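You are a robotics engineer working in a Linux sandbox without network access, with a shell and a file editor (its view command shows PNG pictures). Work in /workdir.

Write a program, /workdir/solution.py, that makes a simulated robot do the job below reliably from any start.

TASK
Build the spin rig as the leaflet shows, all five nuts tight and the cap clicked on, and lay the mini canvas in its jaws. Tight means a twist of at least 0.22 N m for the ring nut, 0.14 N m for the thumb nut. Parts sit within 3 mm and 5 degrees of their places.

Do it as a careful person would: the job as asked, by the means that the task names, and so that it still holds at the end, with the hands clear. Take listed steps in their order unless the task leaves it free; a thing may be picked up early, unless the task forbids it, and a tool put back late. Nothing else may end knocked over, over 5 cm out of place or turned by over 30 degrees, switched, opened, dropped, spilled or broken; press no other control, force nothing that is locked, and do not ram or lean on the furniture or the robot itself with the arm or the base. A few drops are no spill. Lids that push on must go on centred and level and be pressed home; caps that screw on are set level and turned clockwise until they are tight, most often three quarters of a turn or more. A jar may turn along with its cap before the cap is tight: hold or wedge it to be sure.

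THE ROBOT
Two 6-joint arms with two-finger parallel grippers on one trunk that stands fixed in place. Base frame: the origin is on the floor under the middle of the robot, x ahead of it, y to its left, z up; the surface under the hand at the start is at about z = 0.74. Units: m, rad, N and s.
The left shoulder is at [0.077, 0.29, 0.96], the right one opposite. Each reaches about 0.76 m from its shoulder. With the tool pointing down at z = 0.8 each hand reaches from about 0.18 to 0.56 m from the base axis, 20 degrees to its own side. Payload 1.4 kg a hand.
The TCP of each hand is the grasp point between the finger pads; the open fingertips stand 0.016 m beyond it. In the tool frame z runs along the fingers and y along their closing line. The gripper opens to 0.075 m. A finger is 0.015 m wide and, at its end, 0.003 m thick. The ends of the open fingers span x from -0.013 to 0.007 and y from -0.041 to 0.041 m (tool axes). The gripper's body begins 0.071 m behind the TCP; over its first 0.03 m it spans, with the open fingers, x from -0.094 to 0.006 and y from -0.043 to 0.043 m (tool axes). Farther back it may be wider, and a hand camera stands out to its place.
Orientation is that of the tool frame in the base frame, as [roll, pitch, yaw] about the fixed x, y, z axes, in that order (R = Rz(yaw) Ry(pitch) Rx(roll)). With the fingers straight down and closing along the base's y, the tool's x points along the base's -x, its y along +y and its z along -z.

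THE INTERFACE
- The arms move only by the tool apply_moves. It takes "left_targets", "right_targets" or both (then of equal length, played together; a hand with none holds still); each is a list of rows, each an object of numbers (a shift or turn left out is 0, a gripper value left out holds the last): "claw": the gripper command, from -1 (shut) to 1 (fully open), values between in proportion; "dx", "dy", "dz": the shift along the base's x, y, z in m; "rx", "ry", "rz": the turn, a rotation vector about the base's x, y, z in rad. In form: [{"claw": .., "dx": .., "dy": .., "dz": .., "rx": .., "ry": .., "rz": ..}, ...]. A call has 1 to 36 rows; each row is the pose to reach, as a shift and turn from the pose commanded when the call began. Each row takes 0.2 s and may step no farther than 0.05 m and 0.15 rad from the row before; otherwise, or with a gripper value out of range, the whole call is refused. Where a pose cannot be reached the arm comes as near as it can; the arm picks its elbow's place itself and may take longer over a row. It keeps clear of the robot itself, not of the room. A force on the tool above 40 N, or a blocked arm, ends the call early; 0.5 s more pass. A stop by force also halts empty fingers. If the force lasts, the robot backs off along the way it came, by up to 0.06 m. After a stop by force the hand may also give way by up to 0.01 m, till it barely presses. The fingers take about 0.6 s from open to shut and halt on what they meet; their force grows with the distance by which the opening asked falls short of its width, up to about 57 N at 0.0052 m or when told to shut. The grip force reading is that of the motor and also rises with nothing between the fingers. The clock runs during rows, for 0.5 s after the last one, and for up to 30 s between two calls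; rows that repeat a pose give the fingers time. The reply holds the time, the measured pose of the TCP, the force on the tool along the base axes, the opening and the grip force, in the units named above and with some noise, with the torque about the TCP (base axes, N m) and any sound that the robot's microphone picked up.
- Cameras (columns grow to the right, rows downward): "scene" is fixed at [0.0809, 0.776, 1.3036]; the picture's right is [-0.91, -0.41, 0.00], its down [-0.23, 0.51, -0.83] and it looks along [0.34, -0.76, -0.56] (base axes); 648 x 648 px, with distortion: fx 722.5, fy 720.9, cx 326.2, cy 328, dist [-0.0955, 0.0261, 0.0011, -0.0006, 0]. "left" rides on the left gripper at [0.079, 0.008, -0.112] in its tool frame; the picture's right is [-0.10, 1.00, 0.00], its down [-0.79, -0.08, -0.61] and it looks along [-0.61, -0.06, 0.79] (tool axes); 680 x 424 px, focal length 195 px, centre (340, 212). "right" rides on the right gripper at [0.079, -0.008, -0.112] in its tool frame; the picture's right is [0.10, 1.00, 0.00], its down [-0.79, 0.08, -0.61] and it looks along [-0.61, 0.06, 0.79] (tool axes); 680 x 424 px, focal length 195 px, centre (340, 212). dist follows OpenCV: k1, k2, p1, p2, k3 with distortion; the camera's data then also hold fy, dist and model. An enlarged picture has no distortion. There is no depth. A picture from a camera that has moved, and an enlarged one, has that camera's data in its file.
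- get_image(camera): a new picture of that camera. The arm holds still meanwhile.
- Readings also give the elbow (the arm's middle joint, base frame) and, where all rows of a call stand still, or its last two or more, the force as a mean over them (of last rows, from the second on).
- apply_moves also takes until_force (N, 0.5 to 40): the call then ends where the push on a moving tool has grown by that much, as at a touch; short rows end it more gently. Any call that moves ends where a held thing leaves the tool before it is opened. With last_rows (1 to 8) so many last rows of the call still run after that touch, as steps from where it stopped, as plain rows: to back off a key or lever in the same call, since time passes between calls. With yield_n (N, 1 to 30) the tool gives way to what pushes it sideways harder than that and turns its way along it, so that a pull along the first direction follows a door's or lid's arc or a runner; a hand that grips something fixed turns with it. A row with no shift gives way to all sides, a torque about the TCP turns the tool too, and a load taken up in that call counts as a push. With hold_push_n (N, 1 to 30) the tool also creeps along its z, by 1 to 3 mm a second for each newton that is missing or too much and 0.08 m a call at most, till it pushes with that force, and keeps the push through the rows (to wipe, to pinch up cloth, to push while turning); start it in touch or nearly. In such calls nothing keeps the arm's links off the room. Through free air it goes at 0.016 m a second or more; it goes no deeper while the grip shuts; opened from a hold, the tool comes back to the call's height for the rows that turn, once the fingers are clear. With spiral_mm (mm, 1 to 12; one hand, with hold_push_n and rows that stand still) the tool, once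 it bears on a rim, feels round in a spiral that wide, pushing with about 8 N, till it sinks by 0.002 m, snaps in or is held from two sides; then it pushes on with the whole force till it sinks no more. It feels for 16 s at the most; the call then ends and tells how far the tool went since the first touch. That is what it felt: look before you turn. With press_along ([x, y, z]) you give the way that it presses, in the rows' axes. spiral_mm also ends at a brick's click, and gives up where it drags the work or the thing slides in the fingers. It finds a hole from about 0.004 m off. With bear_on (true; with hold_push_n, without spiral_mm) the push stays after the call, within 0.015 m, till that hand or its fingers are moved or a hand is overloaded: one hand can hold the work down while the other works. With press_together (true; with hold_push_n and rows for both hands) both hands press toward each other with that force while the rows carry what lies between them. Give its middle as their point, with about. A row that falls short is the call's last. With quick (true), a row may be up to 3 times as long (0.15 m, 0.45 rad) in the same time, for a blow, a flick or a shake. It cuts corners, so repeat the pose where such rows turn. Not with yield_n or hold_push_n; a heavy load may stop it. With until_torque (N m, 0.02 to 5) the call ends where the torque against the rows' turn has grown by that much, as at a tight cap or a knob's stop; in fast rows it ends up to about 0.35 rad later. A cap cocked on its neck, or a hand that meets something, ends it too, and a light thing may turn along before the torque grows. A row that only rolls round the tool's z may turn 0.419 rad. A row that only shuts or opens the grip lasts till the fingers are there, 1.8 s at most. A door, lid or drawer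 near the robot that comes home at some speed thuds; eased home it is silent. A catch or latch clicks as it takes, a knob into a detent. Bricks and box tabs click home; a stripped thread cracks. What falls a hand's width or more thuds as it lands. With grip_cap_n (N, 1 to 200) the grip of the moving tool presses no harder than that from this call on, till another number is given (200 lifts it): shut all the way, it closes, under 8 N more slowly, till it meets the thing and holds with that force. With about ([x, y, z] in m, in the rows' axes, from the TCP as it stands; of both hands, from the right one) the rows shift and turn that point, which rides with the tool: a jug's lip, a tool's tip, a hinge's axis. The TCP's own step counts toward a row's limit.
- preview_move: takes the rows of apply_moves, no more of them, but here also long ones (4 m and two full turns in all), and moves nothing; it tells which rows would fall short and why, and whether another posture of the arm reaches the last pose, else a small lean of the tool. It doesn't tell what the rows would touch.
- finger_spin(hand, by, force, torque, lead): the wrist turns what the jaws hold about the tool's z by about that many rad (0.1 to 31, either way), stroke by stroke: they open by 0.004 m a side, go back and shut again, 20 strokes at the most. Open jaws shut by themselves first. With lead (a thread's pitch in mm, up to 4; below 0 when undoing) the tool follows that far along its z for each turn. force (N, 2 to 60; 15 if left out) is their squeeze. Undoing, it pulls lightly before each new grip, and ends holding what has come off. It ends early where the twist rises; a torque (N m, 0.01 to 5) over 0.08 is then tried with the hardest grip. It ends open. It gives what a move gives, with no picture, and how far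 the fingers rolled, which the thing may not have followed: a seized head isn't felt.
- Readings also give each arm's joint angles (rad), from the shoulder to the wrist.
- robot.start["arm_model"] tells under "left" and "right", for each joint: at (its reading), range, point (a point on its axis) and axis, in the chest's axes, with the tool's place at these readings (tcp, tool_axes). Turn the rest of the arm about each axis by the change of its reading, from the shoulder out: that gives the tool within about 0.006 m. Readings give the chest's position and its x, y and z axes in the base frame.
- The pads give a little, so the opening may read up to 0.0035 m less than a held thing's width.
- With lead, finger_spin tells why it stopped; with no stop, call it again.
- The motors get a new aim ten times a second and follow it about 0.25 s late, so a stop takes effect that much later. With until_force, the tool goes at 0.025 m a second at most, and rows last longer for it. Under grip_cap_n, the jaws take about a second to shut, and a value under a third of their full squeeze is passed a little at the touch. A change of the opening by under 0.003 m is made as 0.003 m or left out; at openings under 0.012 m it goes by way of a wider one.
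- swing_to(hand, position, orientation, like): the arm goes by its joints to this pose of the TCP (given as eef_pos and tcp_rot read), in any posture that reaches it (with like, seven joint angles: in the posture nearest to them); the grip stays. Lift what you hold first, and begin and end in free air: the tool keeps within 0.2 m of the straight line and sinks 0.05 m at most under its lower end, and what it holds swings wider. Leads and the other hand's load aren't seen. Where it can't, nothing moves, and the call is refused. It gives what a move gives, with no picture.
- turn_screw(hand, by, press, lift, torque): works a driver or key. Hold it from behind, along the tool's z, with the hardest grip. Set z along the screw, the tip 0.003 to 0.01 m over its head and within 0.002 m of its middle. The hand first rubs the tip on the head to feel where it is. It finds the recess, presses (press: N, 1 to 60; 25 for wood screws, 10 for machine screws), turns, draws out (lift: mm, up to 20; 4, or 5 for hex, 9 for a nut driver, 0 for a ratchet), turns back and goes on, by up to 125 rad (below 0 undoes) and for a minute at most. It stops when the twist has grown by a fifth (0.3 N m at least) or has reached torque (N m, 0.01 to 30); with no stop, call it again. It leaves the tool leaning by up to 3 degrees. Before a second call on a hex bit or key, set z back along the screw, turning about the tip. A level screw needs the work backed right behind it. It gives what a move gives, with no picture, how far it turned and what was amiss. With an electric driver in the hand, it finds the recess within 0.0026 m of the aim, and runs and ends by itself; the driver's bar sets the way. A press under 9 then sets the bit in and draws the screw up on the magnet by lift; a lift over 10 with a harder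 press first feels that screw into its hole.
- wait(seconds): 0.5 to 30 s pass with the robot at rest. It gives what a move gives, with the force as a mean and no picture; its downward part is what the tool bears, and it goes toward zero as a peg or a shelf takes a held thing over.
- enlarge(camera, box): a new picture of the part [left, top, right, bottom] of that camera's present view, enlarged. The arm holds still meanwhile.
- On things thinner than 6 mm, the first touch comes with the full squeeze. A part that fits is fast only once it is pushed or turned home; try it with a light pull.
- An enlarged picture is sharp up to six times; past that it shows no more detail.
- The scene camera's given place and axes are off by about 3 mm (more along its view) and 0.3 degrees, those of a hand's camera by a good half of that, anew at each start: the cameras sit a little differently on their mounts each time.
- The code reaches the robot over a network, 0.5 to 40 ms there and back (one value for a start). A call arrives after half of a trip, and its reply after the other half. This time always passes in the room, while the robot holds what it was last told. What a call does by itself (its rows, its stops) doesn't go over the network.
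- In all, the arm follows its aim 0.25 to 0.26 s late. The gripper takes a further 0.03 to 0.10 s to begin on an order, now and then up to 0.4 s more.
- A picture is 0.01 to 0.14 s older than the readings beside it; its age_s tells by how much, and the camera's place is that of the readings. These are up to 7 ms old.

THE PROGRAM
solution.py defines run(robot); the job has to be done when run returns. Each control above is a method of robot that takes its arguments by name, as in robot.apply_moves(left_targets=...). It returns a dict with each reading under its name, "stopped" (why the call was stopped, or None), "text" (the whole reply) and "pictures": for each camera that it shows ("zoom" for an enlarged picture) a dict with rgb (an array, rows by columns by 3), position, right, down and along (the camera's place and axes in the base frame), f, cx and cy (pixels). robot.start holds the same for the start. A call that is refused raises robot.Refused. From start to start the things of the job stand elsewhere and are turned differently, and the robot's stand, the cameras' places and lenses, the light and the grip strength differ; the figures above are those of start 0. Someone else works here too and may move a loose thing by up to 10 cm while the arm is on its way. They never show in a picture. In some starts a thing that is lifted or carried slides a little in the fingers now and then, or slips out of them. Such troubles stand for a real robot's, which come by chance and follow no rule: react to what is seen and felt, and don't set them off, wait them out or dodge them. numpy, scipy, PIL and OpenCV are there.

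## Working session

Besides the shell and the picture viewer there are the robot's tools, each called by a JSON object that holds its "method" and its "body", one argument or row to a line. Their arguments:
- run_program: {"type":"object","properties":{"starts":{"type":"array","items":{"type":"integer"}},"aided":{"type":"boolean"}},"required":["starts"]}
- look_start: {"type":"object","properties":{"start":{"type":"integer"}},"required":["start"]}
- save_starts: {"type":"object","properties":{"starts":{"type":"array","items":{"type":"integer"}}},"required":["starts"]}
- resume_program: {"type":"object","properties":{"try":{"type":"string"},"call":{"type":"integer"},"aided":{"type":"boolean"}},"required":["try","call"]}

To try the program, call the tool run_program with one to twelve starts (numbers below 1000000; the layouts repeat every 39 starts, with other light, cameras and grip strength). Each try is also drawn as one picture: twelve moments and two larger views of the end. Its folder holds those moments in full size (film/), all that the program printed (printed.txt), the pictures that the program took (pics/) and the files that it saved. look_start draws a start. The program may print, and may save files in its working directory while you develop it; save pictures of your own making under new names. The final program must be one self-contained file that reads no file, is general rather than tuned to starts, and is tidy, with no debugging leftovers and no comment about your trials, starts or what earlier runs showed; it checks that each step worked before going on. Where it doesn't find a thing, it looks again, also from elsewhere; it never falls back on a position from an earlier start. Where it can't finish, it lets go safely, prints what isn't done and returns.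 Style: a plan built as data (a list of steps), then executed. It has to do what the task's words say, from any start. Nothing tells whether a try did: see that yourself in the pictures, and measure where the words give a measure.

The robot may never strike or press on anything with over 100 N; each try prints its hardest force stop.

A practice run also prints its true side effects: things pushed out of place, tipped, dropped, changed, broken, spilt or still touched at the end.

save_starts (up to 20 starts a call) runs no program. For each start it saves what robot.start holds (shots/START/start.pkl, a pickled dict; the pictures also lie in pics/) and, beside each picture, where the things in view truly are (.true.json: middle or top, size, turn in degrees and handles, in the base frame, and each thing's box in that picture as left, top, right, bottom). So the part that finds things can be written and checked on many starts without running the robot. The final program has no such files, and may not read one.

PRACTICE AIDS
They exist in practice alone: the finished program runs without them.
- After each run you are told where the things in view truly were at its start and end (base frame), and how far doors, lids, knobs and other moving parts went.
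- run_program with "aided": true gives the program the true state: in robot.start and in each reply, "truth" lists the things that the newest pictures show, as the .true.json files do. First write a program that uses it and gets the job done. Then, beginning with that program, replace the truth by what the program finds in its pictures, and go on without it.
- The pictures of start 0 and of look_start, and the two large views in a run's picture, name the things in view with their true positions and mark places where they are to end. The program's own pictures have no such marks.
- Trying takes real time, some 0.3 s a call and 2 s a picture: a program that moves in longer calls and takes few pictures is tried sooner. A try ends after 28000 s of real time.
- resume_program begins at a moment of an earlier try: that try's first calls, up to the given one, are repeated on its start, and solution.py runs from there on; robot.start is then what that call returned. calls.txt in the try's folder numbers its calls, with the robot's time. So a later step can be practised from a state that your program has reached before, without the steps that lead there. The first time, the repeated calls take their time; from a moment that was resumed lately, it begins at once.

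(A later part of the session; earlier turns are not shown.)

```bash
cd /workdir; cat src/j_move.py src/k_look.py
```

```text
# ---------------------------------------------------------------- moving without touching anything

AMPLE = 0.04
FINGER_GAP = 0.006
STANDOFF = 0.05
PARK = {'left': hand_pose((0.24, 0.47, 0.98), 0.5), 'right': hand_pose((0.24, -0.47, 0.98), -0.5)}
TRUNK = [(PLATFORM, np.eye(4), 0.002), (PEDESTALS, np.eye(4), 0.0)]
Mover = namedtuple('Mover', 'shape frames spacing margin')


def hand_movers(frames, tools, opening):
    """The solids of an arm in many postures, with how finely they are checked and how much room they want."""
    movers = [Mover(ARM_LINKS[link], frames[:, link], 0.025, 0.008) for link in (2, 3)]
    movers += [Mover(PALM, tools, 0.012, 0.003), Mover(CAMERA_STALK, tools, 0.012, 0.006)]
    for sign in FINGERS:
        fingers = tools @ pose((0, sign * opening / 2, 0))
        movers += [Mover(FINGERS[sign], fingers, 0.004, 0.0), Mover(FINGER_ROOTS[sign], fingers, 0.012, 0.003)]
    return movers


def arm_solids(world, arm):
    return [(shape, frame, 0.012) for shape, frame in world.robot_solids(arm) + [(CAMERA_STALK, arm.frame())]]


def obstacles(world, arm, but=()):
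    """All that this arm must keep clear of, but for the things named, what it holds, and an idle arm, which can make way."""
    solids = [(thing.shape, thing.frame(), 0.008 if thing.kind is STAND else 0.0) for thing in world.things
              if thing.known and thing not in but and not thing.rides_on(arm)]
    return solids + TRUNK + world.spared + (arm_solids(world, arm.partner) if arm.partner.grasp else [])


def room(movers, solids, floor=True, caution=1.0):
    """For each posture the least room, beyond this share of the margins, between the movers and the solids or the table."""
    least = np.full(len(movers[0].frames), AMPLE)
    middles = np.array([carry(frame, shape.ball[0]) for shape, frame, _ in solids])
    radii = np.array([shape.ball[1] + margin for shape, _, margin in solids])
    for shape, frames, spacing, margin in movers:
        points, (middle, radius), margin = shape.skin(spacing), shape.ball, caution * margin
        if floor:
            least = np.minimum(least, (frames[:, 2, :3] @ points.T).min(axis=1) + frames[:, 2, 3] - TABLE_Z - margin)
        centres = frames[:, :3, :3] @ middle + frames[:, :3, 3]
        apart = np.linalg.norm(centres[:, None] - middles, axis=2) - radii - radius - margin
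        for index in np.flatnonzero((apart < least[:, None]).any(axis=0)):
            solid, frame, extra = solids[index]
            back, extra = inverse(frame), caution * extra
            near = (solid.distance(carry(back, centres)) - radius - margin - extra < least) & (least > -0.02)
            if near.any():
                local = back @ frames[near]
                spots = points @ local[:, :3, :3].transpose(0, 2, 1) + local[:, None, :3, 3]
                close = np.linalg.norm(spots - solid.ball[0], axis=2) < solid.ball[1] + AMPLE
                distances = np.full(close.shape, np.inf)
                distances[close] = solid.distance(spots[close])
                least[near] = np.minimum(least[near], distances.min(axis=1) - margin - extra)
    return least


def hand_room(arm, joints, opening, solids):
    """The room that an arm has in many postures. The robot shuns its trunk by the motors' angles, so these count too."""
    read = link_frames(arm.side, joints - arm.twist(joints))
    return np.minimum(room(hand_movers(link_frames(arm.side, joints), arm.tool_at(joints), opening), solids, True, arm.caution),
                      room(hand_movers(read, read[:, 6], opening), TRUNK, False))


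def room_on_way(world, arm, joints):
    solids = obstacles(world, arm) + arm_solids(world, arm.partner)
    least = hand_room(arm, joints, arm.opening, solids)
    if arm.held:
        least = np.minimum(least, room([Mover(arm.held.shape, arm.tool_at(joints) @ arm.held.local, 0.006, 0.0)], solids))
    return least


def finger_room(world, arm):
    return room([Mover(finger.shape, finger.frame()[None], 0.004, 0.0) for finger in arm.fingers.values()], obstacles(world, arm))[0]


def stride(arm, start, end):
    """How many full rows lie between two postures."""
    tools = tool_frame(arm.side, np.linspace(start, end, 5))
    steps = np.array([gap(b, a) for a, b in zip(tools, tools[1:])])
    return 4 * max(np.linalg.norm(steps[:, :3], axis=1).max() / ROW_SHIFT, np.linalg.norm(steps[:, 3:], axis=1).max() / ROW_TURN)


def eased(count):
    """Shares of a way in count steps that start and end gently."""
    even = np.linspace(0, 1, count + 1)[1:]
    return 0.5 * even + 0.25 * (1 - np.cos(np.pi * even))


def route(world, arm, goal):
    """Postures between which the arm can go straight, by its joints, from where it is to goal."""
    ends = np.array([arm.joints(), goal])
    rooms, tools = room_on_way(world, arm, ends), arm.tool_at(ends)
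    wanted = np.minimum(0.015, rooms - 0.2 * np.abs(rooms) - 0.001)
    for attempt in range(0 if rooms[0] > -0.002 else 4, 200):
        vias = []
        if attempt:
            level = max(tools[:, 2, 3]) + world.rng.uniform(0, min(0.02 * attempt, 0.16))
            asides = world.rng.normal(0, 0.0004 * attempt * (attempt % 2), (2, 3)) * (1, 1, 0)
            vias = np.array([arm.joints_for(shifted(tool, aside + (level - tool[2, 3]) * UP)) for tool, aside in zip(tools, asides)])
            wander = world.rng.normal(0, max(attempt - 12, 0) * 0.005, 6)
            vias = list(arm.in_range([vias[0], vias.mean(axis=0) + wander, vias[1]] if attempt > 12 else vias))
        corners = [ends[0]] + vias + [goal]
        way = np.vstack([np.linspace(a, b, int(3 * stride(arm, a, b)) + 2) for a, b in zip(corners, corners[1:])])
        from_ends = np.linalg.norm(arm.tool_at(way)[:, None, :3, 3] - tools[:, :3, 3], axis=2)
        rise = np.interp(attempt, (30, 150), (0.2, 0.03))
        if (room_on_way(world, arm, way) >= np.minimum((wanted + rise * from_ends).min(axis=1), 0.015)).all():
            return corners
    raise NoRoom('no free way for the %s arm' % arm.side)


def checked(arm, done):
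    """Raises Trouble unless a move ran to its end with its load still in the fingers."""
    if arm.held and arm.opening < arm.grasp.width - 0.005:
        thing, arm.held, arm.grasp = arm.held, None, None
        thing.lose()
        raise Dropped('the %s slipped out of the fingers' % thing.kind.name)
    if not done:
        raise Trouble('the %s arm was stopped on its way' % arm.side)


def travel(world, arm, goal):
    """Takes the arm to these joint angles through free air."""
    if np.abs(goal - arm.joints()).max() > 0.004:
        corners = route(world, arm, goal)
        path = [a + np.outer(eased(int(1.5 * stride(arm, a, b)) + 2), b - a) for a, b in zip(corners, corners[1:])]
        checked(arm, arm.follow(np.vstack(path)))
        if arm.held:
            arm.held.doubt(doubts(0.3, 0.3, 0.7, 0.3))


def line_to(arm, tool, pace):
    """Joint angles for a straight move of the tool, at most pace far a row."""
    start = arm.frame()
    step = gap(tool, start)
    count = int(1.3 * max(length(step[:3]) / pace, length(step[3:]) / (8 * pace))) + 1
    return arm.joints_for(np.array([nudged(start, share * step) for share in eased(count)]))


def glide(arm, tool, pace=0.015, **options):
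    """Takes the tool straight to this pose."""
    checked(arm, arm.follow(line_to(arm, tool, pace), **options))


def backed(tools, distance):
    return tools @ pose((0, 0, -distance))


def raised(tools, distance):
    return pose(distance * UP) @ tools


def draw_away(world, arm, lift):
    """Lifts the hand, edging away from what stands close and out from under what hangs over its load."""
    def way(aside):
        far = length(aside) > 0.02
        corners = [0 * UP] + [0.008 * UP, aside + 0.008 * UP] * far + [aside + lift * UP]
        shifts = [a + share * (b - a) for a, b in zip(corners, corners[1:]) for share in eased(int(length(b - a) / 0.009) + 2)]
        return arm.joints_for(np.array([shifted(arm.frame(), shift) for shift in shifts]))

    def merit(aside):
        rooms = np.minimum(room_on_way(world, arm, way(aside)), 0.01)
        return rooms.mean() + 3 * min(rooms[2:].min(), 0) - 0.04 * length(aside) + min(arm.leeway(way(aside)).min() - 0.02, 0)
    ring = np.array([(np.cos(a), np.sin(a), 0) for a in np.arange(8) * np.pi / 4])
    aside = max([0 * UP, *(0.018 * ring)], key=merit)
    if room_on_way(world, arm, way(aside))[2:].min() < 0.001:
        aside = max([aside, *(0.045 * ring), *(0.08 * ring)], key=merit)
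    checked(arm, arm.follow(way(aside)))


def open_hand(arm):
    if arm.held:
        arm.held.put(None, arm.held.frame(), doubts(1.5, 1.5, 2, 2))
    arm.held = arm.grasp = None
    if arm.claw == -1:
        arm.open_to(max(arm.opening, 0.014) + 2 * FINGER_GAP)


def let_go(arm):
    """Opens the fingers and draws the hand back."""
    open_hand(arm)
    glide(arm, backed(arm.frame(), STANDOFF))


def back_off(world, arm):
    """Takes a hand into free air: an empty one backward, a full one upward till its load is off the rig's pegs."""
    if arm.held:
        *aside, height = carry(inverse(world.one(BASE).frame()), arm.held.frame()[:3, 3])
        wanted = 0.115 if length(aside) < 0.14 else 0.04
        if height < wanted - 0.005:
            glide(arm, raised(arm.frame(), wanted - height), 0.005, free=False)
    elif arm.grasp or arm.claw == -1 or finger_room(world, arm) < 0.01:
        let_go(arm)


def park(world, arm):
    travel(world, arm, arm.in_range(arm.joints_for(PARK[arm.side])))
# ---------------------------------------------------------------- looking

# Where the left hand looks from: position, heading, tilt. The right hand's places are mirrored.
VIEWPOINTS = (
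    (((0.36, -0.03, 0.93), 0.8, 0), ((0.33, 0.16, 0.93), -1.7, 0), ((0.30, 0.12, 0.98), -0.5, 0),
     ((0.30, 0.30, 0.98), 0, 0), ((0.45, 0.28, 0.97), 0, 0.1), ((0.42, 0.42, 0.97), -0.9, 0.3)),
    (((0.56, 0.28, 1.0), 0, 0.5), ((0.52, 0.48, 0.97), 0.2, 0.3), ((0.33, 0.50, 0.96), 0.3, 0), ((0.50, 0.05, 1.0), -0.2, 0.2)),
    (((0.58, 0.22, 0.97), 1.2, 0.3), ((0.56, 0.46, 0.96), -1.1, 0.2), ((0.27, 0.33, 0.93), 1.6, 0), ((0.30, 0.0, 0.93), -1.2, 0)))
FINGER_BOX = [270, 160, 410, 247]


def box_round(arm, points):
    """The part of the camera's view that shows these points."""
    lens = arm.lens
    pixels = np.clip(lens.project(carry(inverse(arm.camera.frame()), points)), 0, (lens.width, lens.height))
    low, high = pixels.min(axis=0), pixels.max(axis=0)
    size = np.array([lens.width, lens.height]) * np.clip(((high - low) / (lens.width, lens.height)).max(), 1 / 3.4, 1)
    corner = np.clip((low + high - size) / 2, 0, (lens.width, lens.height) - size)
    return [int(value) for value in (*corner, *(corner + size))]


def close_up(arm, point, radius):
    """An enlarged picture of a ball in the room."""
    return arm.picture(box_round(arm, point + radius * np.vstack([arm.camera.frame()[:3, :2].T, -arm.camera.frame()[:3, :2].T])))


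def in_sight(world, arm, view, things, most):
    """Those of the things that this view should show well."""
    back, blockers = inverse(arm.camera.frame()), world.blockers(arm, things)
    counts = {}
    for thing in things:
        frame = back @ thing.frame()
        if thing.kind.large or frame[2, 3] > 0.05 and view.holds(view.project(carry(frame, thing.shape.ball[0])), 8):
            near = [item for item in blockers if may_cover(thing.shape, frame, *item[:2])]
            counts[thing] = len(visible_edges(Term(view, thing.shape, frame, near))[0])
    return [thing for thing in sorted(counts, key=lambda thing: -counts[thing])[:most] if counts[thing] >= 20]


def take_bearings(world, arm, view):
    """Learns from the things in a wide picture where the camera stands, and tells which of them are plainly not there."""
    things = in_sight(world, arm, view, [thing for thing in world.things if thing.known and thing.kind not in (STAND, RISER)
                                         and not thing.rides_on(arm)], 8)
    if not things:
        return []
    sighting = world.sight(arm, [view], things, draws=1200)
    sure = len(world.believe(sighting, 0.6)) > len(things) / 2
    return [thing for thing in things if sure and sighting.support[thing] < 0.3 and sighting.count[thing] >= FEW_POINTS]


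def shoot(world, arm, view):
    take_bearings(world, arm, view)
    return Shot(world, arm, view)


def find_camera(world, arm):
    """Learns how the camera sits on the hand from where it sees the open fingers."""
    world.believe(world.sight(arm, [arm.picture(FINGER_BOX)], list(arm.fingers.values()),
                              ((2, 6), (2, 3), (1, 3), (0, 3), (0, 2)), draws=0))


def find_base(world, arm, view):
    """Finds the base with an arm whose errors are not known yet."""
    base, shot, best = world.one(BASE), Shot(world, arm, view), (0.65, None)
    for guess in Sweep([shot], 0.008).guesses(BASE, np.eye(4), 3, True):
        base.put(None, guess.frame, doubts(20, 0.1, 0.05, 0))
        sighting = world.sight(arm, [shot.view], [base], draws=1500)
        if sighting.count[base] > 40 and sighting.support[base] > best[0]:
            best = sighting.support[base], guess.frame
    if best[1] is not None:
        base.put(None, best[1], doubts(20, 0.1, 0.05, 0))
        base.known = bool(world.believe(world.sight(arm, [shot.view], [base], draws=1500)))


def look_round(world, arm):
    """The shots that an arm can take where it stands: one, or none while it has nothing to take its bearings from."""
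    view = arm.picture()
    if not any(thing.known for thing in world.things):
        find_base(world, arm, view)
    return [shoot(world, arm, view)] if any(thing.known for thing in world.things) else []


def tour(world, viewpoints):
    """Shots of the table from these places, taken by one arm after the other."""
    shots = []
    for arm, sign in zip(world.arms, (1, -1)):
        for (x, y, z), heading, tilt in viewpoints:
            goal = arm.in_range(arm.joints_for(hand_pose((x, sign * y, z), sign * heading, tilt)))
            if room_on_way(world, arm, goal[None])[0] > 0.015:
                travel(world, arm, goal)
                shots += look_round(world, arm)
        park(world, arm)
    return shots


def review(world, shots):
    """The shots with their cameras placed anew by all that has been found since they were taken."""
    stances, reviewed = [arm.stance() for arm in world.arms], []
    for shot in shots:
        shot.arm.take_stance(*shot.stance)
        reviewed.append(shoot(world, shot.arm, shot.view))
        shot.arm.take_stance(*stances[world.arms.index(shot.arm)])
    return reviewed


def survey(world, needed, least=0.68):
    """Looks over the table, from more and more places, till the needed things are found with at least this merit."""
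    shots, wanted = [], [thing for thing in world.things if thing.kind not in (BOARD, RISER)]
    for stage, viewpoints in enumerate(VIEWPOINTS):
        shots += tour(world, viewpoints)
        if not world.one(STAND).known:
            census(world, shots, [thing for thing in wanted if thing.kind.large or thing.kind in (HUB, JAW, SLEEVE)], 0.85)
            shots = review(world, review(world, shots))
        census(world, shots, wanted, 0.8, fallen=stage > 0 or len(needed) == 1)
        if viewpoints is VIEWPOINTS[-1]:
            census(world, shots, needed, least, fallen=True)
        find_supports(world, shots)
        if all(thing.known for thing in needed):
            return


def find_near(world, arm, view, thing):
    """Looks for a thing round the place where it was, in a picture that the arm has just taken. Tells whether it is there."""
    place, reach = thing.middle()[:2], 0.13 + 2 * thing.shape.ball[1]
    thing.lose()
    census(world, [Shot(world, arm, view)], [thing], 0.88, (place - reach, place + reach), fallen=True)
    LOG('NEAR', thing.kind.name, thing.known, (thing.middle()[:2] - place) * 1000, thing.frame()[2, 2:])
    return thing.known


def notice_changes(world, arm):
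    """Takes bearings, and follows those things in sight that have been moved."""
    view = arm.picture()
    for thing in take_bearings(world, arm, view):
        frame = thing.frame()
        if thing.parent is None and thing.kind in KIT and not find_near(world, arm, view, thing):
            thing.found(frame)


def find_again(world, arm, thing):
    """Looks for a thing in what the arm sees now, else from all over the table."""
    if not find_near(world, arm, arm.picture(), thing):
        for hand in (arm, arm.partner):
            back_off(world, hand)
        survey(world, [thing])
    if not thing.known:
        raise Trouble('the %s was not found' % thing.kind.name)
```

```bash
cd /workdir; cat src/l_grasp.py src/m_handle.py
```

```text
# ---------------------------------------------------------------- choosing grasps

PAD_POINT = 0.011
FAIR_COST, BEARABLE_COST = 2.5, 4.0
PITCHES = (0, 10, -10, 20, -20, 30, -30, 38, 45, 51)
DIPS = np.array([0, 4, 8, 12, 17]) * DEG
Choice = namedtuple('Choice', 'cost arm grasp index', defaults=[0])


class Grasp(namedtuple('Grasp', 'tool width force cost dip', defaults=[0.0])):
    """The pose of the tool on a part. Fingers that cannot come in level dip against it, and tilt it by as much when they shut."""

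    @property
    def hover(self):
        """How far above its seat the part is let go, for the fingertips to stay free."""
        return max(1.5 * MM - carry(self.tool, FINGERTIP)[:, 2].min(), 0)


def pinches(width, tip, x=0.0, azimuths=(0,), force=40, cost=0.0, pitches=PITCHES, pitch_cost=0.7):
    """Grasps from above, this many mm wide, with the fingertips reaching down to tip mm over the part's foot."""
    grasps = []
    for azimuth, pitch in itertools.product(azimuths, np.multiply(pitches, DEG)):
        height = tip * MM + 0.005 * np.cos(pitch) + 0.0055 * abs(np.sin(pitch))
        tool = backed(hand_pose((x * MM, 0, height), azimuth * DEG, pitch), PAD_POINT)
        grasps.append(Grasp(tool, width * MM, force, cost + pitch_cost * abs(pitch + 4 * DEG)))
    return grasps


def bar_pinches(places):
    return [grasp for x in places for grasp in pinches(30, 2, x, (0, 180), 55, x / 150)]


def washer_pinches(width):
    return pinches(width, -2) + pinches(width, 1, cost=0.3)


def dipped(tool, dip):
    """A tool that lies about level, with its fingers turned downward by dip."""
    return nudged(tool, np.r_[0, 0, 0, dip * unit(np.cross(UP, tool[:3, 2]))])


def corner_grips():
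    """Grasps of the canvas by the faces of its frame at a corner; those of one dip stand together."""
    return [Grasp(dipped(hand_pose((-0.0635, -0.0635, 0.008), heading * DEG, np.pi / 2) @ upright(0, 0, 0, flip * DEG), dip),
                  0.016, 25, 4 * dip + abs(heading - 45) / 200, dip)
            for dip in DIPS for heading in range(-15, 106, 15) for flip in (-90, 90)]


GRASPS = {
    CANVAS: corner_grips(),
    WASHER: washer_pinches(32), CAGE: washer_pinches(32), WIDE_WASHER: washer_pinches(40),
    BUSH: pinches(14, 20), SLEEVE: pinches(46, 14, force=30), HUB: pinches(21.2, 20),
    LOWER_BAR: bar_pinches((24, 55)), UPPER_BAR: bar_pinches((33, 58)),
    RING_NUT: pinches(36, 2.5), THUMB_NUT: pinches(19.6, 2.5), CAP: pinches(18, 2.0, force=55, pitch_cost=2.5),
    JAW: pinches(22, 11, -21, [180]) + pinches(21.5, 11, -20.75, (90, -90), cost=0.4) + pinches(22, 11, -21, cost=0.7),
}


def righting_grasps(kind, width, x, z):
    """Grasps of a fallen part at one of its points, across the axis about which it fell. The best come from toward its top."""
    grasps = []
    for frame in kind.fallen:
        point, heading = carry(frame, (x * MM, 0, z * MM)), np.arctan2(frame[1, 2], frame[0, 2]) / DEG
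        for grasp in pinches(width, max(point[2] / MM - 7, 1.5), 0, (heading, heading + 180)):
            tool = inverse(frame) @ pose(point * (1, 1, 0)) @ grasp.tool
            pitch = wrap(np.arctan2(-tool[2, 0], -tool[2, 2]) - 10 * DEG, np.pi if kind in REVERSIBLE else 2 * np.pi)
            grasps.append(grasp._replace(tool=tool, cost=4 * max(abs(pitch) - 45 * DEG, 0)))
    return grasps


RIGHTING_GRASPS = {kind: righting_grasps(kind, *place) for kind, *place in (
    (BUSH, 14, 0, 19), (SLEEVE, 46, 0, 17), (HUB, 21.2, 0, 26), (RING_NUT, 36, 0, 6), (THUMB_NUT, 19.6, 0, 5.5), (CAP, 18, 0, 5),
    (JAW, 21.7, -20.75, 19))}


def grasps_of(thing):
    return RIGHTING_GRASPS.get(thing.kind, []) if thing.has_fallen() else GRASPS[thing.kind]


def spins(kind):
    """The turns about its axis after which a thing offers the same grasps."""
    step = 15 * DEG if kind is HUB or not kind.period else kind.period
    return np.array([upright(0, 0, 0, yaw) for yaw in np.arange(0, 2 * np.pi - 0.01, step)])


def strain(arm, joints):
    """How awkward postures are; infinite where they cannot be taken."""
    leeway = arm.leeway(joints)
    cost = 0.03 / (np.maximum(leeway, 0) + 0.02) + 0.5 * np.maximum(1.0 - joints[..., 2], 0) + 0.04 * joints[..., 5] ** 2
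    return np.where(leeway > 0.03, cost, np.inf)


def rate(arm, stations, opening, solids):
    """The cost of taking the hand to each of many poses; stations holds them and the poses on the way there."""
    joints = arm.joints_for(stations)
    costs, least = strain(arm, joints).max(axis=0), np.full(joints.shape[1], AMPLE)
    for cameras in stations[:3] @ arm.camera.local:
        sight_lines = np.linspace(stations[0, :, :3, 3], cameras[:, :3, 3], 12)
        costs[PLATFORM.distance(sight_lines.reshape(-1, 3)).reshape(12, -1).min(axis=0) < 0.008] += BEARABLE_COST
    for postures in joints:
        open_to = np.isfinite(costs) & (least > 0)
        if open_to.any():
            least[open_to] = np.minimum(least[open_to], hand_room(arm, postures[open_to], opening, solids))
    return np.where(least > 0, costs + 0.002 / (np.abs(least) + 0.002), np.inf)


def rate_grasps(arm, frames, grasps, solids, lift, hovering=False):
    """For each grasp and each pose of a thing, the cost of holding it there and of lifting it this far."""
    costs = np.full((len(grasps), len(frames)), np.inf)
    for width in {grasp.width for grasp in grasps}:
        rows = [i for i, grasp in enumerate(grasps) if grasp.width == width]
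        tools = np.vstack([raised(frames @ grasps[i].tool, hovering * grasps[i].hover) for i in rows])
        stations = np.array([tools, backed(tools, STANDOFF / 2), backed(tools, STANDOFF), raised(tools, lift)])
        costs[rows] = rate(arm, stations, width + 2 * FINGER_GAP, solids).reshape(len(rows), -1)
    return costs


def rate_picks(world, arm, thing, grasps):
    """For each grasp of a thing where it lies the least cost, and the grasp turned as it has to be for that."""
    turns = spins(thing.kind)
    costs = rate_grasps(arm, thing.frame() @ turns, grasps, obstacles(world, arm), STANDOFF if thing.kind.large else 0.015)
    tools = thing.frame() @ turns[None] @ np.array([grasp.tool for grasp in grasps])[:, None]
    costs += 0.12 * np.minimum(np.abs(arm.joints_for(backed(tools, STANDOFF)) - arm.joints()).max(axis=2), 1.5)
    return [Choice(row.min() + grasp.cost, arm, grasp._replace(tool=turns[row.argmin()] @ grasp.tool))
            for grasp, row in zip(grasps, costs)]


def rate_places(world, arm, thing, grasps, goals, lift):
    """For each grasp and each goal of a thing, the cost of setting it down there."""
    flat = goals.reshape(-1, 4, 4)
    costs = rate_grasps(arm, flat, grasps, obstacles(world, arm, [thing]), lift, True)
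    loose = obstacles(world, arm, [thing] + [other for other in world.things if other.fitted])
    costs += np.where(room([Mover(thing.shape, flat, 0.006, 0.0)], loose, False) > 0.004, 0, np.inf)
    return costs.reshape((len(grasps),) + goals.shape[:-2])


def best_pick(world, thing, onward, arms):
    """The best way to take a thing; onward tells for each arm what each of its grasps will cost afterwards."""
    choices, grasps = [], grasps_of(thing)
    for arm in arms:
        useful = np.flatnonzero(np.isfinite(onward[arm]))
        if len(useful):
            picks = rate_picks(world, arm, thing, [grasps[i] for i in useful])
            choices += [pick._replace(cost=pick.cost + onward[arm][i], index=i) for i, pick in zip(useful, picks) if pick.cost < np.inf]
    return min(choices, key=lambda choice: choice.cost, default=None)
# ---------------------------------------------------------------- taking and setting down

PIVOTS = np.array([0, 20, -20, 40, -40, 60, -60, 80, -80]) * DEG
SLIDING = np.array([2 * MM, 0.3 * MM, 2.5 * MM, 1.5 * DEG, 9 * DEG, 1.5 * DEG])


def spot_of(thing, margin=0.012):
    return thing.middle(), thing.shape.ball[1] + margin


def neighbours(world, thing):
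    """What a thing rests on, and may be fitted together with it."""
    return [world.one(BOARD)] if thing.kind.on_rib(thing.frame()) and world.one(BOARD).known else []


def scan_rotor(world, arm):
    """Tries all turns of the rotor that look different on a picture, and takes the one that meets clearly the most edges."""
    hub = world.one(HUB)
    parts = [part for part in world.rotor() if part.kind in BARS] or [hub]
    radius = parts[0].shape.ball[1]
    view, back = close_up(arm, hub.middle(), radius + 0.03), inverse(arm.camera.frame())
    view = view.level(int(np.log2(max(view.focal * radius / length(carry(back, hub.middle())) / 60, 1))))
    blockers = [item for item in world.blockers(arm, world.rotor()) if item[0].ball[1] > 0.021]
    angles, merits = np.arange(-90 / len(parts), 90 / len(parts)) * DEG, []
    for angle in angles:
        with hub.turned(angle):
            edges = [visible_edges(Term(view, part.shape, back @ part.frame(), blockers), 2.0) for part in parts]
        merits.append(sum(np.sum(view.edginess(pixels[None], normals) - 0.2) for _, pixels, normals in edges if len(pixels)))
    LOG('scan', angles[np.argmax(merits)] / DEG, np.max(merits) - np.median(merits))
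    if np.max(merits) > np.median(merits) + 12:
        hub.local = hub.local @ upright(0, 0, 0, angles[np.argmax(merits)])


def watch_rig(world, arm, spot, also=(), rocking=0.35):
    """Fits the rig, and what else is named, to a close-up of a (point, radius) spot.

    Returns the picture and those of the things named that did not fit well.
    """
    for effort, (yaw, tilt) in enumerate(((1.5, rocking), (9, 1.5), (3, 1.0))):
        if effort == 2 and world.rotor():
            world.settle_rotor()
            scan_rotor(world, arm)
        world.loosen_rotor(yaw, tilt)
        view = close_up(arm, *spot)
        shown = in_sight(world, arm, view, [thing for thing in world.things if thing.fitted and thing not in also], 6)
        if not shown and not also:
            return view, []
        sighting = world.sight(arm, [view], list(also) + shown)
        telling = [thing for thing in shown if thing.kind in BARS + (JAW,)] or shown
        weights = [sighting.count[thing] * (0.3 if thing.kind is JAW else 1) for thing in telling]
        support = np.average([sighting.support[thing] for thing in telling] + [1], weights=weights + [1])
        if support > (0.6, 0.5, 0.35)[effort]:
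            doubtful = world.doubtful(sighting, also)
            world.believe(sighting, but=doubtful)
            return view, doubtful
        LOG('  RIG?', effort, support)
    find_again(world, arm, world.one(BASE))
    raise Trouble('the rig was not where it had been')


def servo(arm, target, observe, point, tolerance):
    """Looks and moves till the tool is on the pose that target gives, as judged at a point in the tool's axes. Tells whether it is."""
    for allowed in tolerance * np.array([1, 1, 1.3, 1.7, 2.2, 3]):
        observe()
        miss = carry(target(), point) - carry(arm.frame(), point)
        tilt = length(gap(target(), arm.frame())[3:])
        LOG('  servo', miss * 1000, 'tilt %.1f' % (tilt / DEG))
        if length(miss[:2]) < allowed and abs(miss[2]) < 1.3 * allowed and tilt < 1.5 * DEG * allowed / tolerance:
            return True
        if length(miss) > 0.02:
            break
        glide(arm, target(), 0.008)
    return False


def inspect(world, arm, thing):
    """Has a close look at a thing, and finds it again if it is not where it was."""
    if thing.fitted:
        watch_rig(world, arm, (carry(arm.frame(), (0, 0, 0.02)), 0.08))
        return
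    view, frames = close_up(arm, *spot_of(thing, 0.02)), [thing.frame()]
    sighting = world.sight(arm, [view], [thing] + neighbours(world, thing))
    if not world.doubtful(sighting, [thing]):
        world.believe(sighting)
        return
    if thing.kind.on_rib(thing.frame()):
        frames += [upright(*thing.middle()[:2], TABLE_Z, yaw) @ thing.kind.usual[yaw > 0] for yaw in range(7)]
    if world.refit(arm, view, thing, frames, thing.kind.doubts_at(thing.frame(), 4)) < SEEN:
        find_again(world, arm, thing)
        raise Trouble('the %s was not where it had been' % thing.kind.name)


def refit_held(world, arm, view):
    """Finds how the held thing has slid or pivoted in the fingers."""
    pad = arm.frame() @ pose((0, 0, PAD_POINT))
    frames = [pad @ pose(rotation=turn((0, angle, 0))) @ inverse(pad) @ arm.held.frame() for angle in PIVOTS]
    if world.refit(arm, view, arm.held, frames, SLIDING) < 0.8 * SEEN:
        raise Trouble('the %s does not sit well in the fingers' % arm.held.kind.name)


def watch_held(world, arm):
    view = close_up(arm, *spot_of(arm.held))
    sighting = world.sight(arm, [view], [arm.held])
    if world.doubtful(sighting, [arm.held]):
        refit_held(world, arm, view)
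    else:
        world.believe(sighting)


def go_before(world, arm, tool):
    """Takes the hand to this pose, with the other arm out of the way, and looks round."""
    if not arm.partner.grasp:
        park(world, arm.partner)
    travel(world, arm, arm.joints_for(tool))
    notice_changes(world, arm)


def stand_before(world, arm, thing, grasp):
    """Takes the hand, opened as far as a grasp needs, to before a thing."""
    arm.open_to(grasp.width + 2 * FINGER_GAP)
    go_before(world, arm, backed(thing.frame() @ grasp.tool, STANDOFF))


def approach(world, thing, choice, onward):
    """Takes a hand to before the thing, and tells which grasp is best now that it has been seen from near."""
    for _ in range(3):
        arm, fallen = choice.arm, thing.has_fallen()
        LOG('approach', thing.kind.name, arm.side, 'cost %.2f' % choice.cost, choice.index)
        stand_before(world, arm, thing, choice.grasp)
        inspect(world, arm, thing)
        if thing.has_fallen() != fallen:
            raise Trouble('the %s does not lie as it did' % thing.kind.name)
        choice = best_pick(world, thing, onward, [arm]) or best_pick(world, thing, onward, world.arms)
        if choice is None:
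            raise NoRoom('the %s cannot be taken as it lies' % thing.kind.name)
        if choice.arm is arm and length(gap(thing.frame() @ choice.grasp.tool, arm.frame())[3:]) < 0.6:
            break
    return choice


def close_in(world, arm, thing, target, tolerance):
    """Looks and moves till the open fingers stand round a thing."""
    if not servo(arm, target, lambda: inspect(world, arm, thing), (0, 0, PAD_POINT), tolerance):
        raise Trouble('the fingers did not get round the %s' % thing.kind.name)


def reach_round(world, arm, thing, grasp):
    """Brings the open fingers round a thing."""
    def target(distance=0.0):
        return backed(thing.frame() @ grasp.tool, distance)
    arm.open_to(grasp.width + 2 * FINGER_GAP)
    travel(world, arm, arm.joints_for(target(STANDOFF)))
    glide(arm, target(0.022))
    close_in(world, arm, thing, lambda: target(0.022), 0.0025)
    glide(arm, target(), 0.008)
    close_in(world, arm, thing, target, 0.0014)
    arm.grasp = grasp


def shut_on(arm, thing, force):
    arm.shut(force)
    LOG('  shut %.1f of %.1f' % (arm.opening * 1000, arm.grasp.width * 1000))
    if not -0.0045 < arm.opening - arm.grasp.width < 0.001 + 0.04 * arm.grasp.dip:
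        raise Trouble('the %s is not between the fingers as it should be' % thing.kind.name)


def grip(world, arm, thing, grasp):
    reach_round(world, arm, thing, grasp)
    shut_on(arm, thing, grasp.force)


def take_in_hand(arm, thing):
    """Notes that the gripped thing now rides with the hand, squared and centred by the pads."""
    nominal = inverse(dipped(arm.grasp.tool, -arm.grasp.dip))
    step = gap(inverse(arm.frame()) @ thing.frame(), nominal) * (1, 0, 1, 0, 1, 0)
    thing.put(arm, arm.frame() @ nudged(nominal, step), np.array([1 * MM, 0.3 * MM, 0.8 * MM, 2 * DEG, 2 * DEG, 1.5 * DEG]))
    arm.held, thing.fitted, thing.screwed, thing.tight = thing, False, 0.0, False


def pick(world, thing, choice, onward):
    """Takes a loose thing up, and tells how it was taken."""
    choice = approach(world, thing, choice, onward)
    arm = choice.arm
    grip(world, arm, thing, choice.grasp)
    take_in_hand(arm, thing)
    if thing.kind is CANVAS:
        glide(arm, raised(arm.frame(), 0.03 + 0.19 * choice.grasp.dip), 0.006)
    elif thing.frame()[2, 3] > TABLE_Z + 0.025:
        back_off(world, arm)
    else:
        draw_away(world, arm, STANDOFF)
    watch_held(world, arm)
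    LOG('  in hand', gap(thing.local, inverse(arm.grasp.tool)) * ([1000] * 3 + [57.3] * 3))
    return choice


def as_held(arm):
    return arm.grasp._replace(tool=inverse(arm.held.local))
```

```bash
cd /workdir; cat src/n_mount.py src/o_rotor.py src/p_room.py
```

```text
# ---------------------------------------------------------------- fitting a held part onto the rig

PASSED = 0.0023
IN_HAND_DRIFT = np.array([0.2 * MM, 0.05 * MM, 0.2 * MM, 0.2 * DEG, 0.6 * DEG, 0.2 * DEG])
ABOVE_ENTRY = 0.015
LIGHT_PUSH = 1.3


def check_seat(world, arm, thing, peg, felt=True):
    """Looks whether a fitted part lies where it is thought to. It may also hang higher on its peg, or have fallen off.

    A part that was not felt going down, and is not seen well, counts as seated only if it lies nowhere else.
    """
    carrier, place = thing.parent, thing.local
    view, doubtful = watch_rig(world, arm, (thing.middle(), 0.08), [thing])
    if felt and not doubtful:
        return
    frames = [carrier.frame() @ raised(place, height) for height in np.arange(0, peg + 0.003, 0.005)]
    support = world.refit(arm, view, thing, frames, doubts(1.2, 2.5, 1.5, 4 if thing.kind.period else 0))
    off = gap(thing.local, place)
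    if support > WELL_SEEN and (length(off[:2]) > 0.003 or off[2] > 0.003 or length(off[3:5]) > 4.5 * DEG):
        thing.put(None, thing.frame(), doubts(1, 1, 2, 2))
        thing.fitted = False
        raise Trouble('the %s does not lie on its seat' % thing.kind.name)
    if support < (0.25 if felt else WELL_SEEN):
        thing.lose()
        if support > 0.4:
            survey(world, [thing], 0.8)
        if thing.known or support <= 0.4:
            raise Dropped('the %s is not on the rig' % thing.kind.name)
    thing.mount(carrier, place, doubts(0.5, 0.7, 0.7, 2 if thing.kind.period else 0))


class Mating:
    """A held part on its way down onto its seat, which is given in the axes of the part that carries it.

    catches are the heights above the seat at which it may catch, the highest first.
    """

    def __init__(self, world, arm, carrier, seat, catches):
        self.world, self.arm, self.thing, self.carrier, self.seat, self.catches = world, arm, arm.held, carrier, seat, catches
        self.misjudged, self.rocks = 0.0, arm.held.kind in (JAW, THUMB_NUT, CANVAS)
        self.hold = arm.held.local

    def tool(self, height, aside=(0, 0, 0), lean=(0, 0, 0)):
        return nudged(self.carrier.frame() @ self.seat, np.r_[(height + self.misjudged) * UP + aside, lean]) @ inverse(self.thing.local)

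    def miss(self):
        return gap(self.thing.frame(), self.carrier.frame() @ self.seat)

    def height(self):
        return self.miss()[2] - self.misjudged

    def observe(self):
        """Looks at the part and its seat."""
        middle = (self.carrier.frame() @ self.seat + self.thing.frame())[:3, 3] / 2
        touching = self.height() < self.catches[0] + 0.002
        self.thing.doubt(IN_HAND_DRIFT * (1 + touching))
        view, slid = watch_rig(self.world, self.arm, (middle, 0.075), [self.thing], 1.5 if self.rocks and touching else 0.35)
        if slid:
            refit_held(self.world, self.arm, view)
        LOG('   miss', self.miss() * ([1000] * 3 + [57.3] * 3))
        if length(gap(self.thing.local, self.hold)[3:]) > 20 * DEG:
            raise Trouble('the %s has turned in the fingers' % self.thing.kind.name)
        if touching and length(self.miss()[:2]) > 0.012:
            raise Trouble('the %s has gone down beside its seat' % self.thing.kind.name)

    def centre(self, height):
        glide(self.arm, self.tool(height), 0.006)
        servo(self.arm, lambda: self.tool(height), self.observe, self.thing.local[:3, 3], 0.0012)

    def feel_height(self):
        """Sets the part on the peg beside its hole, to learn how far its height is misjudged."""
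        aside = 0.005 * unit(self.arm.frame()[:3, 1] * (1, 1, 0))
        glide(self.arm, self.tool(self.catches[0] + 0.004, aside), 0.004)
        glide(self.arm, self.tool(self.catches[0] - 0.004, aside), 0.003, free=False)
        self.misjudged = float(np.clip(self.height() - self.catches[0], -0.003, 0.003))
        LOG('   felt', self.miss() * ([1000] * 3 + [57.3] * 3))

    def sweep(self, way, tilt, reach=0.0055):
        """Dips one side of the part's hole, draws that side in against the peg and levels the part, bearing down lightly."""
        height, rows = self.height(), np.arange(1, 19)
        offsets = np.interp(rows, (0, 4, 10, 15, 18), (self.miss()[:3] @ way, 0.0025, -reach, -0.7 * reach, 0))
        tilts = np.interp(rows, (0, 4, 10, 15), (0, tilt, tilt, 0))
        tools = [self.tool(height, way * offset, np.cross(UP, way) * lean) for offset, lean in zip(offsets, tilts)]
        checked(self.arm, self.arm.follow(self.arm.joints_for(np.array(tools)), rest=0, free=False,
                                          bend=self.arm.bend_for(-LIGHT_PUSH * UP, self.thing.frame()[:3, 3])))
        LOG('   swept', self.miss() * ([1000] * 3 + [57.3] * 3))

    def dab(self, aside):
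        """Lifts the part off and sets it down again a little aside, so that it does not drag the rotor round."""
        height = self.height()
        tools = [self.tool(height + lift * MM, share * aside) for lift, share in ((2.5, 0), (4, -0.5), (4, 0.5), (3, 1), (1, 1), (-1, 1), (-3, 1))]
        checked(self.arm, self.arm.follow(self.arm.joints_for(np.array(tools)), rest=0, free=False))
        LOG('   dabbed', self.miss() * ([1000] * 3 + [57.3] * 3))

    def feel_way(self, stalls):
        """Works a part that has caught. It is swept along the fingers' closing line, since it would pivot in them otherwise."""
        way = unit(self.arm.frame()[:3, 1] * (1, 1, 0))
        if self.thing.kind in BARS and self.height() < 0.012 and stalls % 4 or self.rocks and stalls % 3 != 1:
            self.dab(turn(2.4 * (stalls - 1) * UP) @ unit(self.miss()[:3] * (1, 1, 0)) * -0.0016)
        else:
            way = turn(self.world.rng.normal(0, 0.1 * stalls) * UP) @ way
            self.sweep(way if way @ self.miss()[:3] > 0 else -way, (3 if self.thing.kind.large and self.height() < 0.013 else 7) * DEG)

    def pass_below(self, level, aim):
        """Lowers the part toward aim till it is seen to be below level, feeling for the way where it catches."""
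        lowest, stalls = self.height(), 0
        while stalls < 15:
            if stalls % 5 == 4:
                self.centre(self.height() + 0.004)
            glide(self.arm, self.tool(max(aim, self.height() - (0.005 if stalls else 0.014))), 0.003, free=False)
            LOG('   sank %.1f' % (aim * 1000), self.miss() * ([1000] * 3 + [57.3] * 3))
            if self.rocks or not level < self.height() < lowest - 0.004:
                self.observe()
            if self.height() < level:
                return
            if self.height() < lowest - 0.004:
                lowest, stalls = self.height(), 0
            else:
                stalls += 1
                self.feel_way(stalls)
        raise Trouble('the %s does not go down onto its seat' % self.thing.kind.name)

    def sink(self, floor):
        """Lowers the part past all catches till it is this high above its seat."""
        for catch in self.catches:
            if self.height() > catch + 0.006:
                self.pass_below(catch + 0.006, catch + 0.002)
            if self.height() > catch - PASSED:
                self.pass_below(catch - PASSED, max(catch - 2 * PASSED, floor - 0.002))
        self.pass_below(floor + PASSED, floor - 0.002)

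    def press(self):
        """Bears down on the part harder and harder till it snaps home or tips, and eases off again. Tells whether it snapped."""
        arm, joints = self.arm, self.arm.joints()
        bend = arm.bend_for(-UP, self.thing.frame()[:3, 3])
        for force in range(4, 33, 4):
            before = self.miss()[:3]
            done = arm.follow(np.tile(arm.joints(), (2, 1)), rest=1, free=False, bend=np.outer((force - 2, force), bend))
            LOG('   pressed', force, self.miss() * ([1000] * 3 + [57.3] * 3), arm.force, arm.heard)
            if 'snap' in arm.heard or not done or length(self.miss()[:3] - before) > 0.0055:
                break
        arm.follow(np.tile(joints, (3, 1)), rest=0, free=False, bend=np.outer((0.6, 0.3, 0), force * bend))
        return 'snap' in arm.heard

    def start(self):
        """Carries the part to just above its first catch."""
        go_before(self.world, self.arm, self.tool(self.catches[0] + ABOVE_ENTRY))
        self.observe()
        self.centre(self.catches[0] + 0.003)

    def release(self, rest=0.0):
        """Lets go of the part, which lies on its seat or this high above it."""
        let_go(self.arm)
        self.thing.mount(self.carrier, raised(self.seat, rest), doubts(0.4, 0.7 if rest else 0.3, 0.5, 1.0 if self.thing.kind.period else 0))
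        self.world.settle_rotor()

    def leave(self, rest=0.0):
        """Lets go of the part and looks how it lies."""
        felt = self.arm.held is not None
        self.release(rest)
        if self.thing.kind is HUB:
            scan_rotor(self.world, self.arm)
        check_seat(self.world, self.arm, self.thing, self.catches[0] - rest, felt)
        LOG('SITS', self.thing.kind.name, gap(self.thing.local, self.seat) * ([1000] * 3 + [57.3] * 3))
# ---------------------------------------------------------------- turning the rotor

NOTCH = 15 * DEG
ROLL_STEP, QUICK_ROLL_STEP = 0.13, 0.4
NECK_CRANKS = pinches(21.2, 22, 0, range(0, 360, 30), 20, pitches=(0, 20))
BAR_CRANKS = [grasp for x in (-42, 42) for grasp in pinches(30, 2, x, (0, 180), 20, pitches=(0, -20, 20))]


def free_turns(world):
    """The turns, in whole notches and the least first, through which the rotor can go without touching anything."""
    parts, axis = world.rotor(), world.one(HUB).frame()
    solids = [(thing.shape, thing.frame(), 0.0) for thing in world.things if thing.known and not thing.fitted and not thing.parent] + TRUNK
    turns = [0.0]
    for sign in (-1, 1):
        angles = sign * np.arange(1, 37) * NOTCH / 3
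        moves = np.array([axis @ upright(0, 0, 0, angle) @ inverse(axis) for angle in angles])
        free = room([Mover(part.shape, moves @ part.frame(), 0.008, 0.0) for part in parts], solids, False) > 0.003
        turns += list(angles[np.logical_and.accumulate(free)][2::3])
    return sorted(turns, key=abs)


def turning_cost(angle):
    return 0.7 + 0.1 * abs(angle) if angle else 0


def roll(arm, axis, angle, drift=np.zeros(6), **options):
    """Turns the hand, as far as its joints allow, about the z axis of a frame that drifts meanwhile. Tells whether nothing stopped it."""
    start, shares = inverse(axis) @ arm.frame(), eased(int(1.25 * abs(angle) / (QUICK_ROLL_STEP if options.get('quick') else ROLL_STEP)) + 2)
    path = arm.joints_for(np.array([nudged(axis, share * drift) @ upright(0, 0, 0, share * angle) @ start for share in shares]))
    within = np.logical_and.accumulate(arm.leeway(path) >= min(0.015, arm.leeway(path[0])))
    return arm.follow(path[within], **options)


def best_crank(world, angle):
    """The best grasp for turning the rotor so far, in the axes of the part that is taken, and that part."""
    hub, bars = world.one(HUB), [part for part in world.rotor() if part.kind in BARS]
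    options, grasps = [], BAR_CRANKS if bars else NECK_CRANKS
    for arm, part in itertools.product(world.arms, bars or [hub]):
        costs = np.zeros(len(grasps))
        for share in np.linspace(0, 1, int(abs(angle) / (2 * NOTCH)) + 2):
            with hub.turned(share * angle):
                costs = np.maximum(costs, rate_grasps(arm, part.frame()[None], grasps, obstacles(world, arm), STANDOFF)[:, 0])
        options += [(Choice(cost + grasp.cost, arm, grasp), part) for cost, grasp in zip(costs, grasps)]
    return min(options, key=lambda option: option[0].cost)


def turn_rotor(world, angle):
    """Takes the rotor near its middle and turns it, in two goes if one is too much for the arms."""
    hub, ((cost, arm, grasp, _), part) = world.one(HUB), best_crank(world, angle)
    LOG('turn rotor %.0f' % (angle / DEG), arm.side, cost)
    if cost > BEARABLE_COST and abs(angle) > 2.5 * NOTCH:
        turn_rotor(world, angle / 2)
        return turn_rotor(world, angle / 2)
    if cost == np.inf:
        raise NoRoom('the rotor cannot be turned')
    stand_before(world, arm, part, grasp)
    grip(world, arm, part, grasp)
    before = arm.frame()
    done = roll(arm, hub.frame(), angle)
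    hub.local = hub.local @ upright(0, 0, 0, yaw_of(arm.frame() @ inverse(before)))
    world.settle_rotor()
    checked(arm, done)
    let_go(arm)
    inspect(world, arm, hub)
    if part is hub:
        scan_rotor(world, arm)
# ---------------------------------------------------------------- making room for the rig

COLUMN = Shape().drum(80, 0, 10).drum(29, 10, 60).drum(11, 60, 92)
ROTOR_CROSS = Shape().block(-130, 130, -17, 17, 52, 106).block(-17, 17, -130, 130, 52, 106)
COLLAR_GRASPS = pinches(36, 14, 0, range(0, 360, 15), 55)
CLEAR_OF_PLATFORM, MOST_SLIDE = 0.315, 0.036


def move_aside(world, shape, frames):
    """Moves those small parts aside that this shape, in most of these poses, would put out of the hands' reach."""
    for thing in world.things:
        if thing.known and not thing.fitted and thing.kind in GRASPS and not thing.kind.large and not thing.has_fallen():
            onward, later = anyhow(world, thing), []
            for frame in frames:
                with world.sparing(shape, frame):
                    later.append(errand_for(world, thing, onward).cost)
            if np.median(later) > max(BEARABLE_COST, errand_for(world, thing, onward).cost + 1):
                errand = cheapest(stagings(world, thing, onward, [0.0]), 0)
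                LOG('make room', thing.kind.name, later, errand.cost)
                if errand.cost < min(later) + STAGING_COST:
                    set_down(world, carry_out(world, errand), *errand.spots)


def best_slide(world):
    """The shift that takes the base so far from the robot that the bars can turn past its platform."""
    base = world.one(BASE)
    lack = CLEAR_OF_PLATFORM - base.frame()[0, 3]
    if lack <= 0 or world.base_slid:
        return np.zeros(3)
    shifts = np.array([(x, y, 0) for x in np.arange(0, 0.04, 0.005) for y in np.arange(-0.03, 0.031, 0.005) if np.hypot(x, y) < MOST_SLIDE])
    solids = [(thing.shape, thing.frame(), 0.0) for thing in world.things if thing.known and thing is not base]
    free = room([Mover(base.shape, np.array([shifted(base.frame(), shift) for shift in shifts]), 0.008, 0.0)], solids, False)
    return shifts[np.argmax(np.minimum(shifts[:, 0], lack + 0.008) + 2 * np.minimum(free, 0.012) + 0.1 * free - 0.05 * np.abs(shifts[:, 1]))]


def slide_base(world, shift):
    """Takes the base by its collar and slides it."""
    base, choices = world.one(BASE), []
    for arm in world.arms:
        costs = (rate_grasps(arm, base.frame()[None], COLLAR_GRASPS, obstacles(world, arm), STANDOFF)
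                 + rate_grasps(arm, shifted(base.frame(), shift)[None], COLLAR_GRASPS, obstacles(world, arm, [base]), STANDOFF))
        choices += [Choice(cost + grasp.cost, arm, grasp) for cost, grasp in zip(costs[:, 0], COLLAR_GRASPS)]
    cost, arm, grasp, _ = min(choices, key=lambda choice: choice.cost)
    LOG('slide base', shift * 1000, arm.side, cost)
    if cost < np.inf:
        stand_before(world, arm, base, grasp)
        grip(world, arm, base, grasp)
        before, world.base_slid, aim, slid = arm.frame(), True, np.zeros(3), np.zeros(3)
        for _ in range(2):
            aim += shift - slid
            glide(arm, shifted(before, aim + 0.004 * UP), 0.004, free=False)
            slid = gap(arm.frame(), before)[:3] * (1, 1, 0)
            LOG('  slid', gap(arm.frame(), before) * ([1000] * 3 + [57.3] * 3), arm.force)
        glide(arm, shifted(before, 0.95 * slid), 0.004, free=False)
        base.local = shifted(base.local, 0.95 * slid)
        base.doubt(doubts(4, 0, 0, 0))
        let_go(arm)
        inspect(world, arm, base)
        LOG('  base at', base.frame()[:3, 3] * 1000)


def make_room_for_column(world, step):
    move_aside(world, COLUMN, [shifted(world.one(BASE).frame(), best_slide(world))])
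    if best_slide(world).any():
        slide_base(world, best_slide(world))


def make_room_for_rotor(world, step):
    move_aside(world, ROTOR_CROSS, [world.one(HUB).frame() @ upright(0, 0, -HUB_SEAT * MM, yaw * DEG) for yaw in (0, 30, 60)])
```

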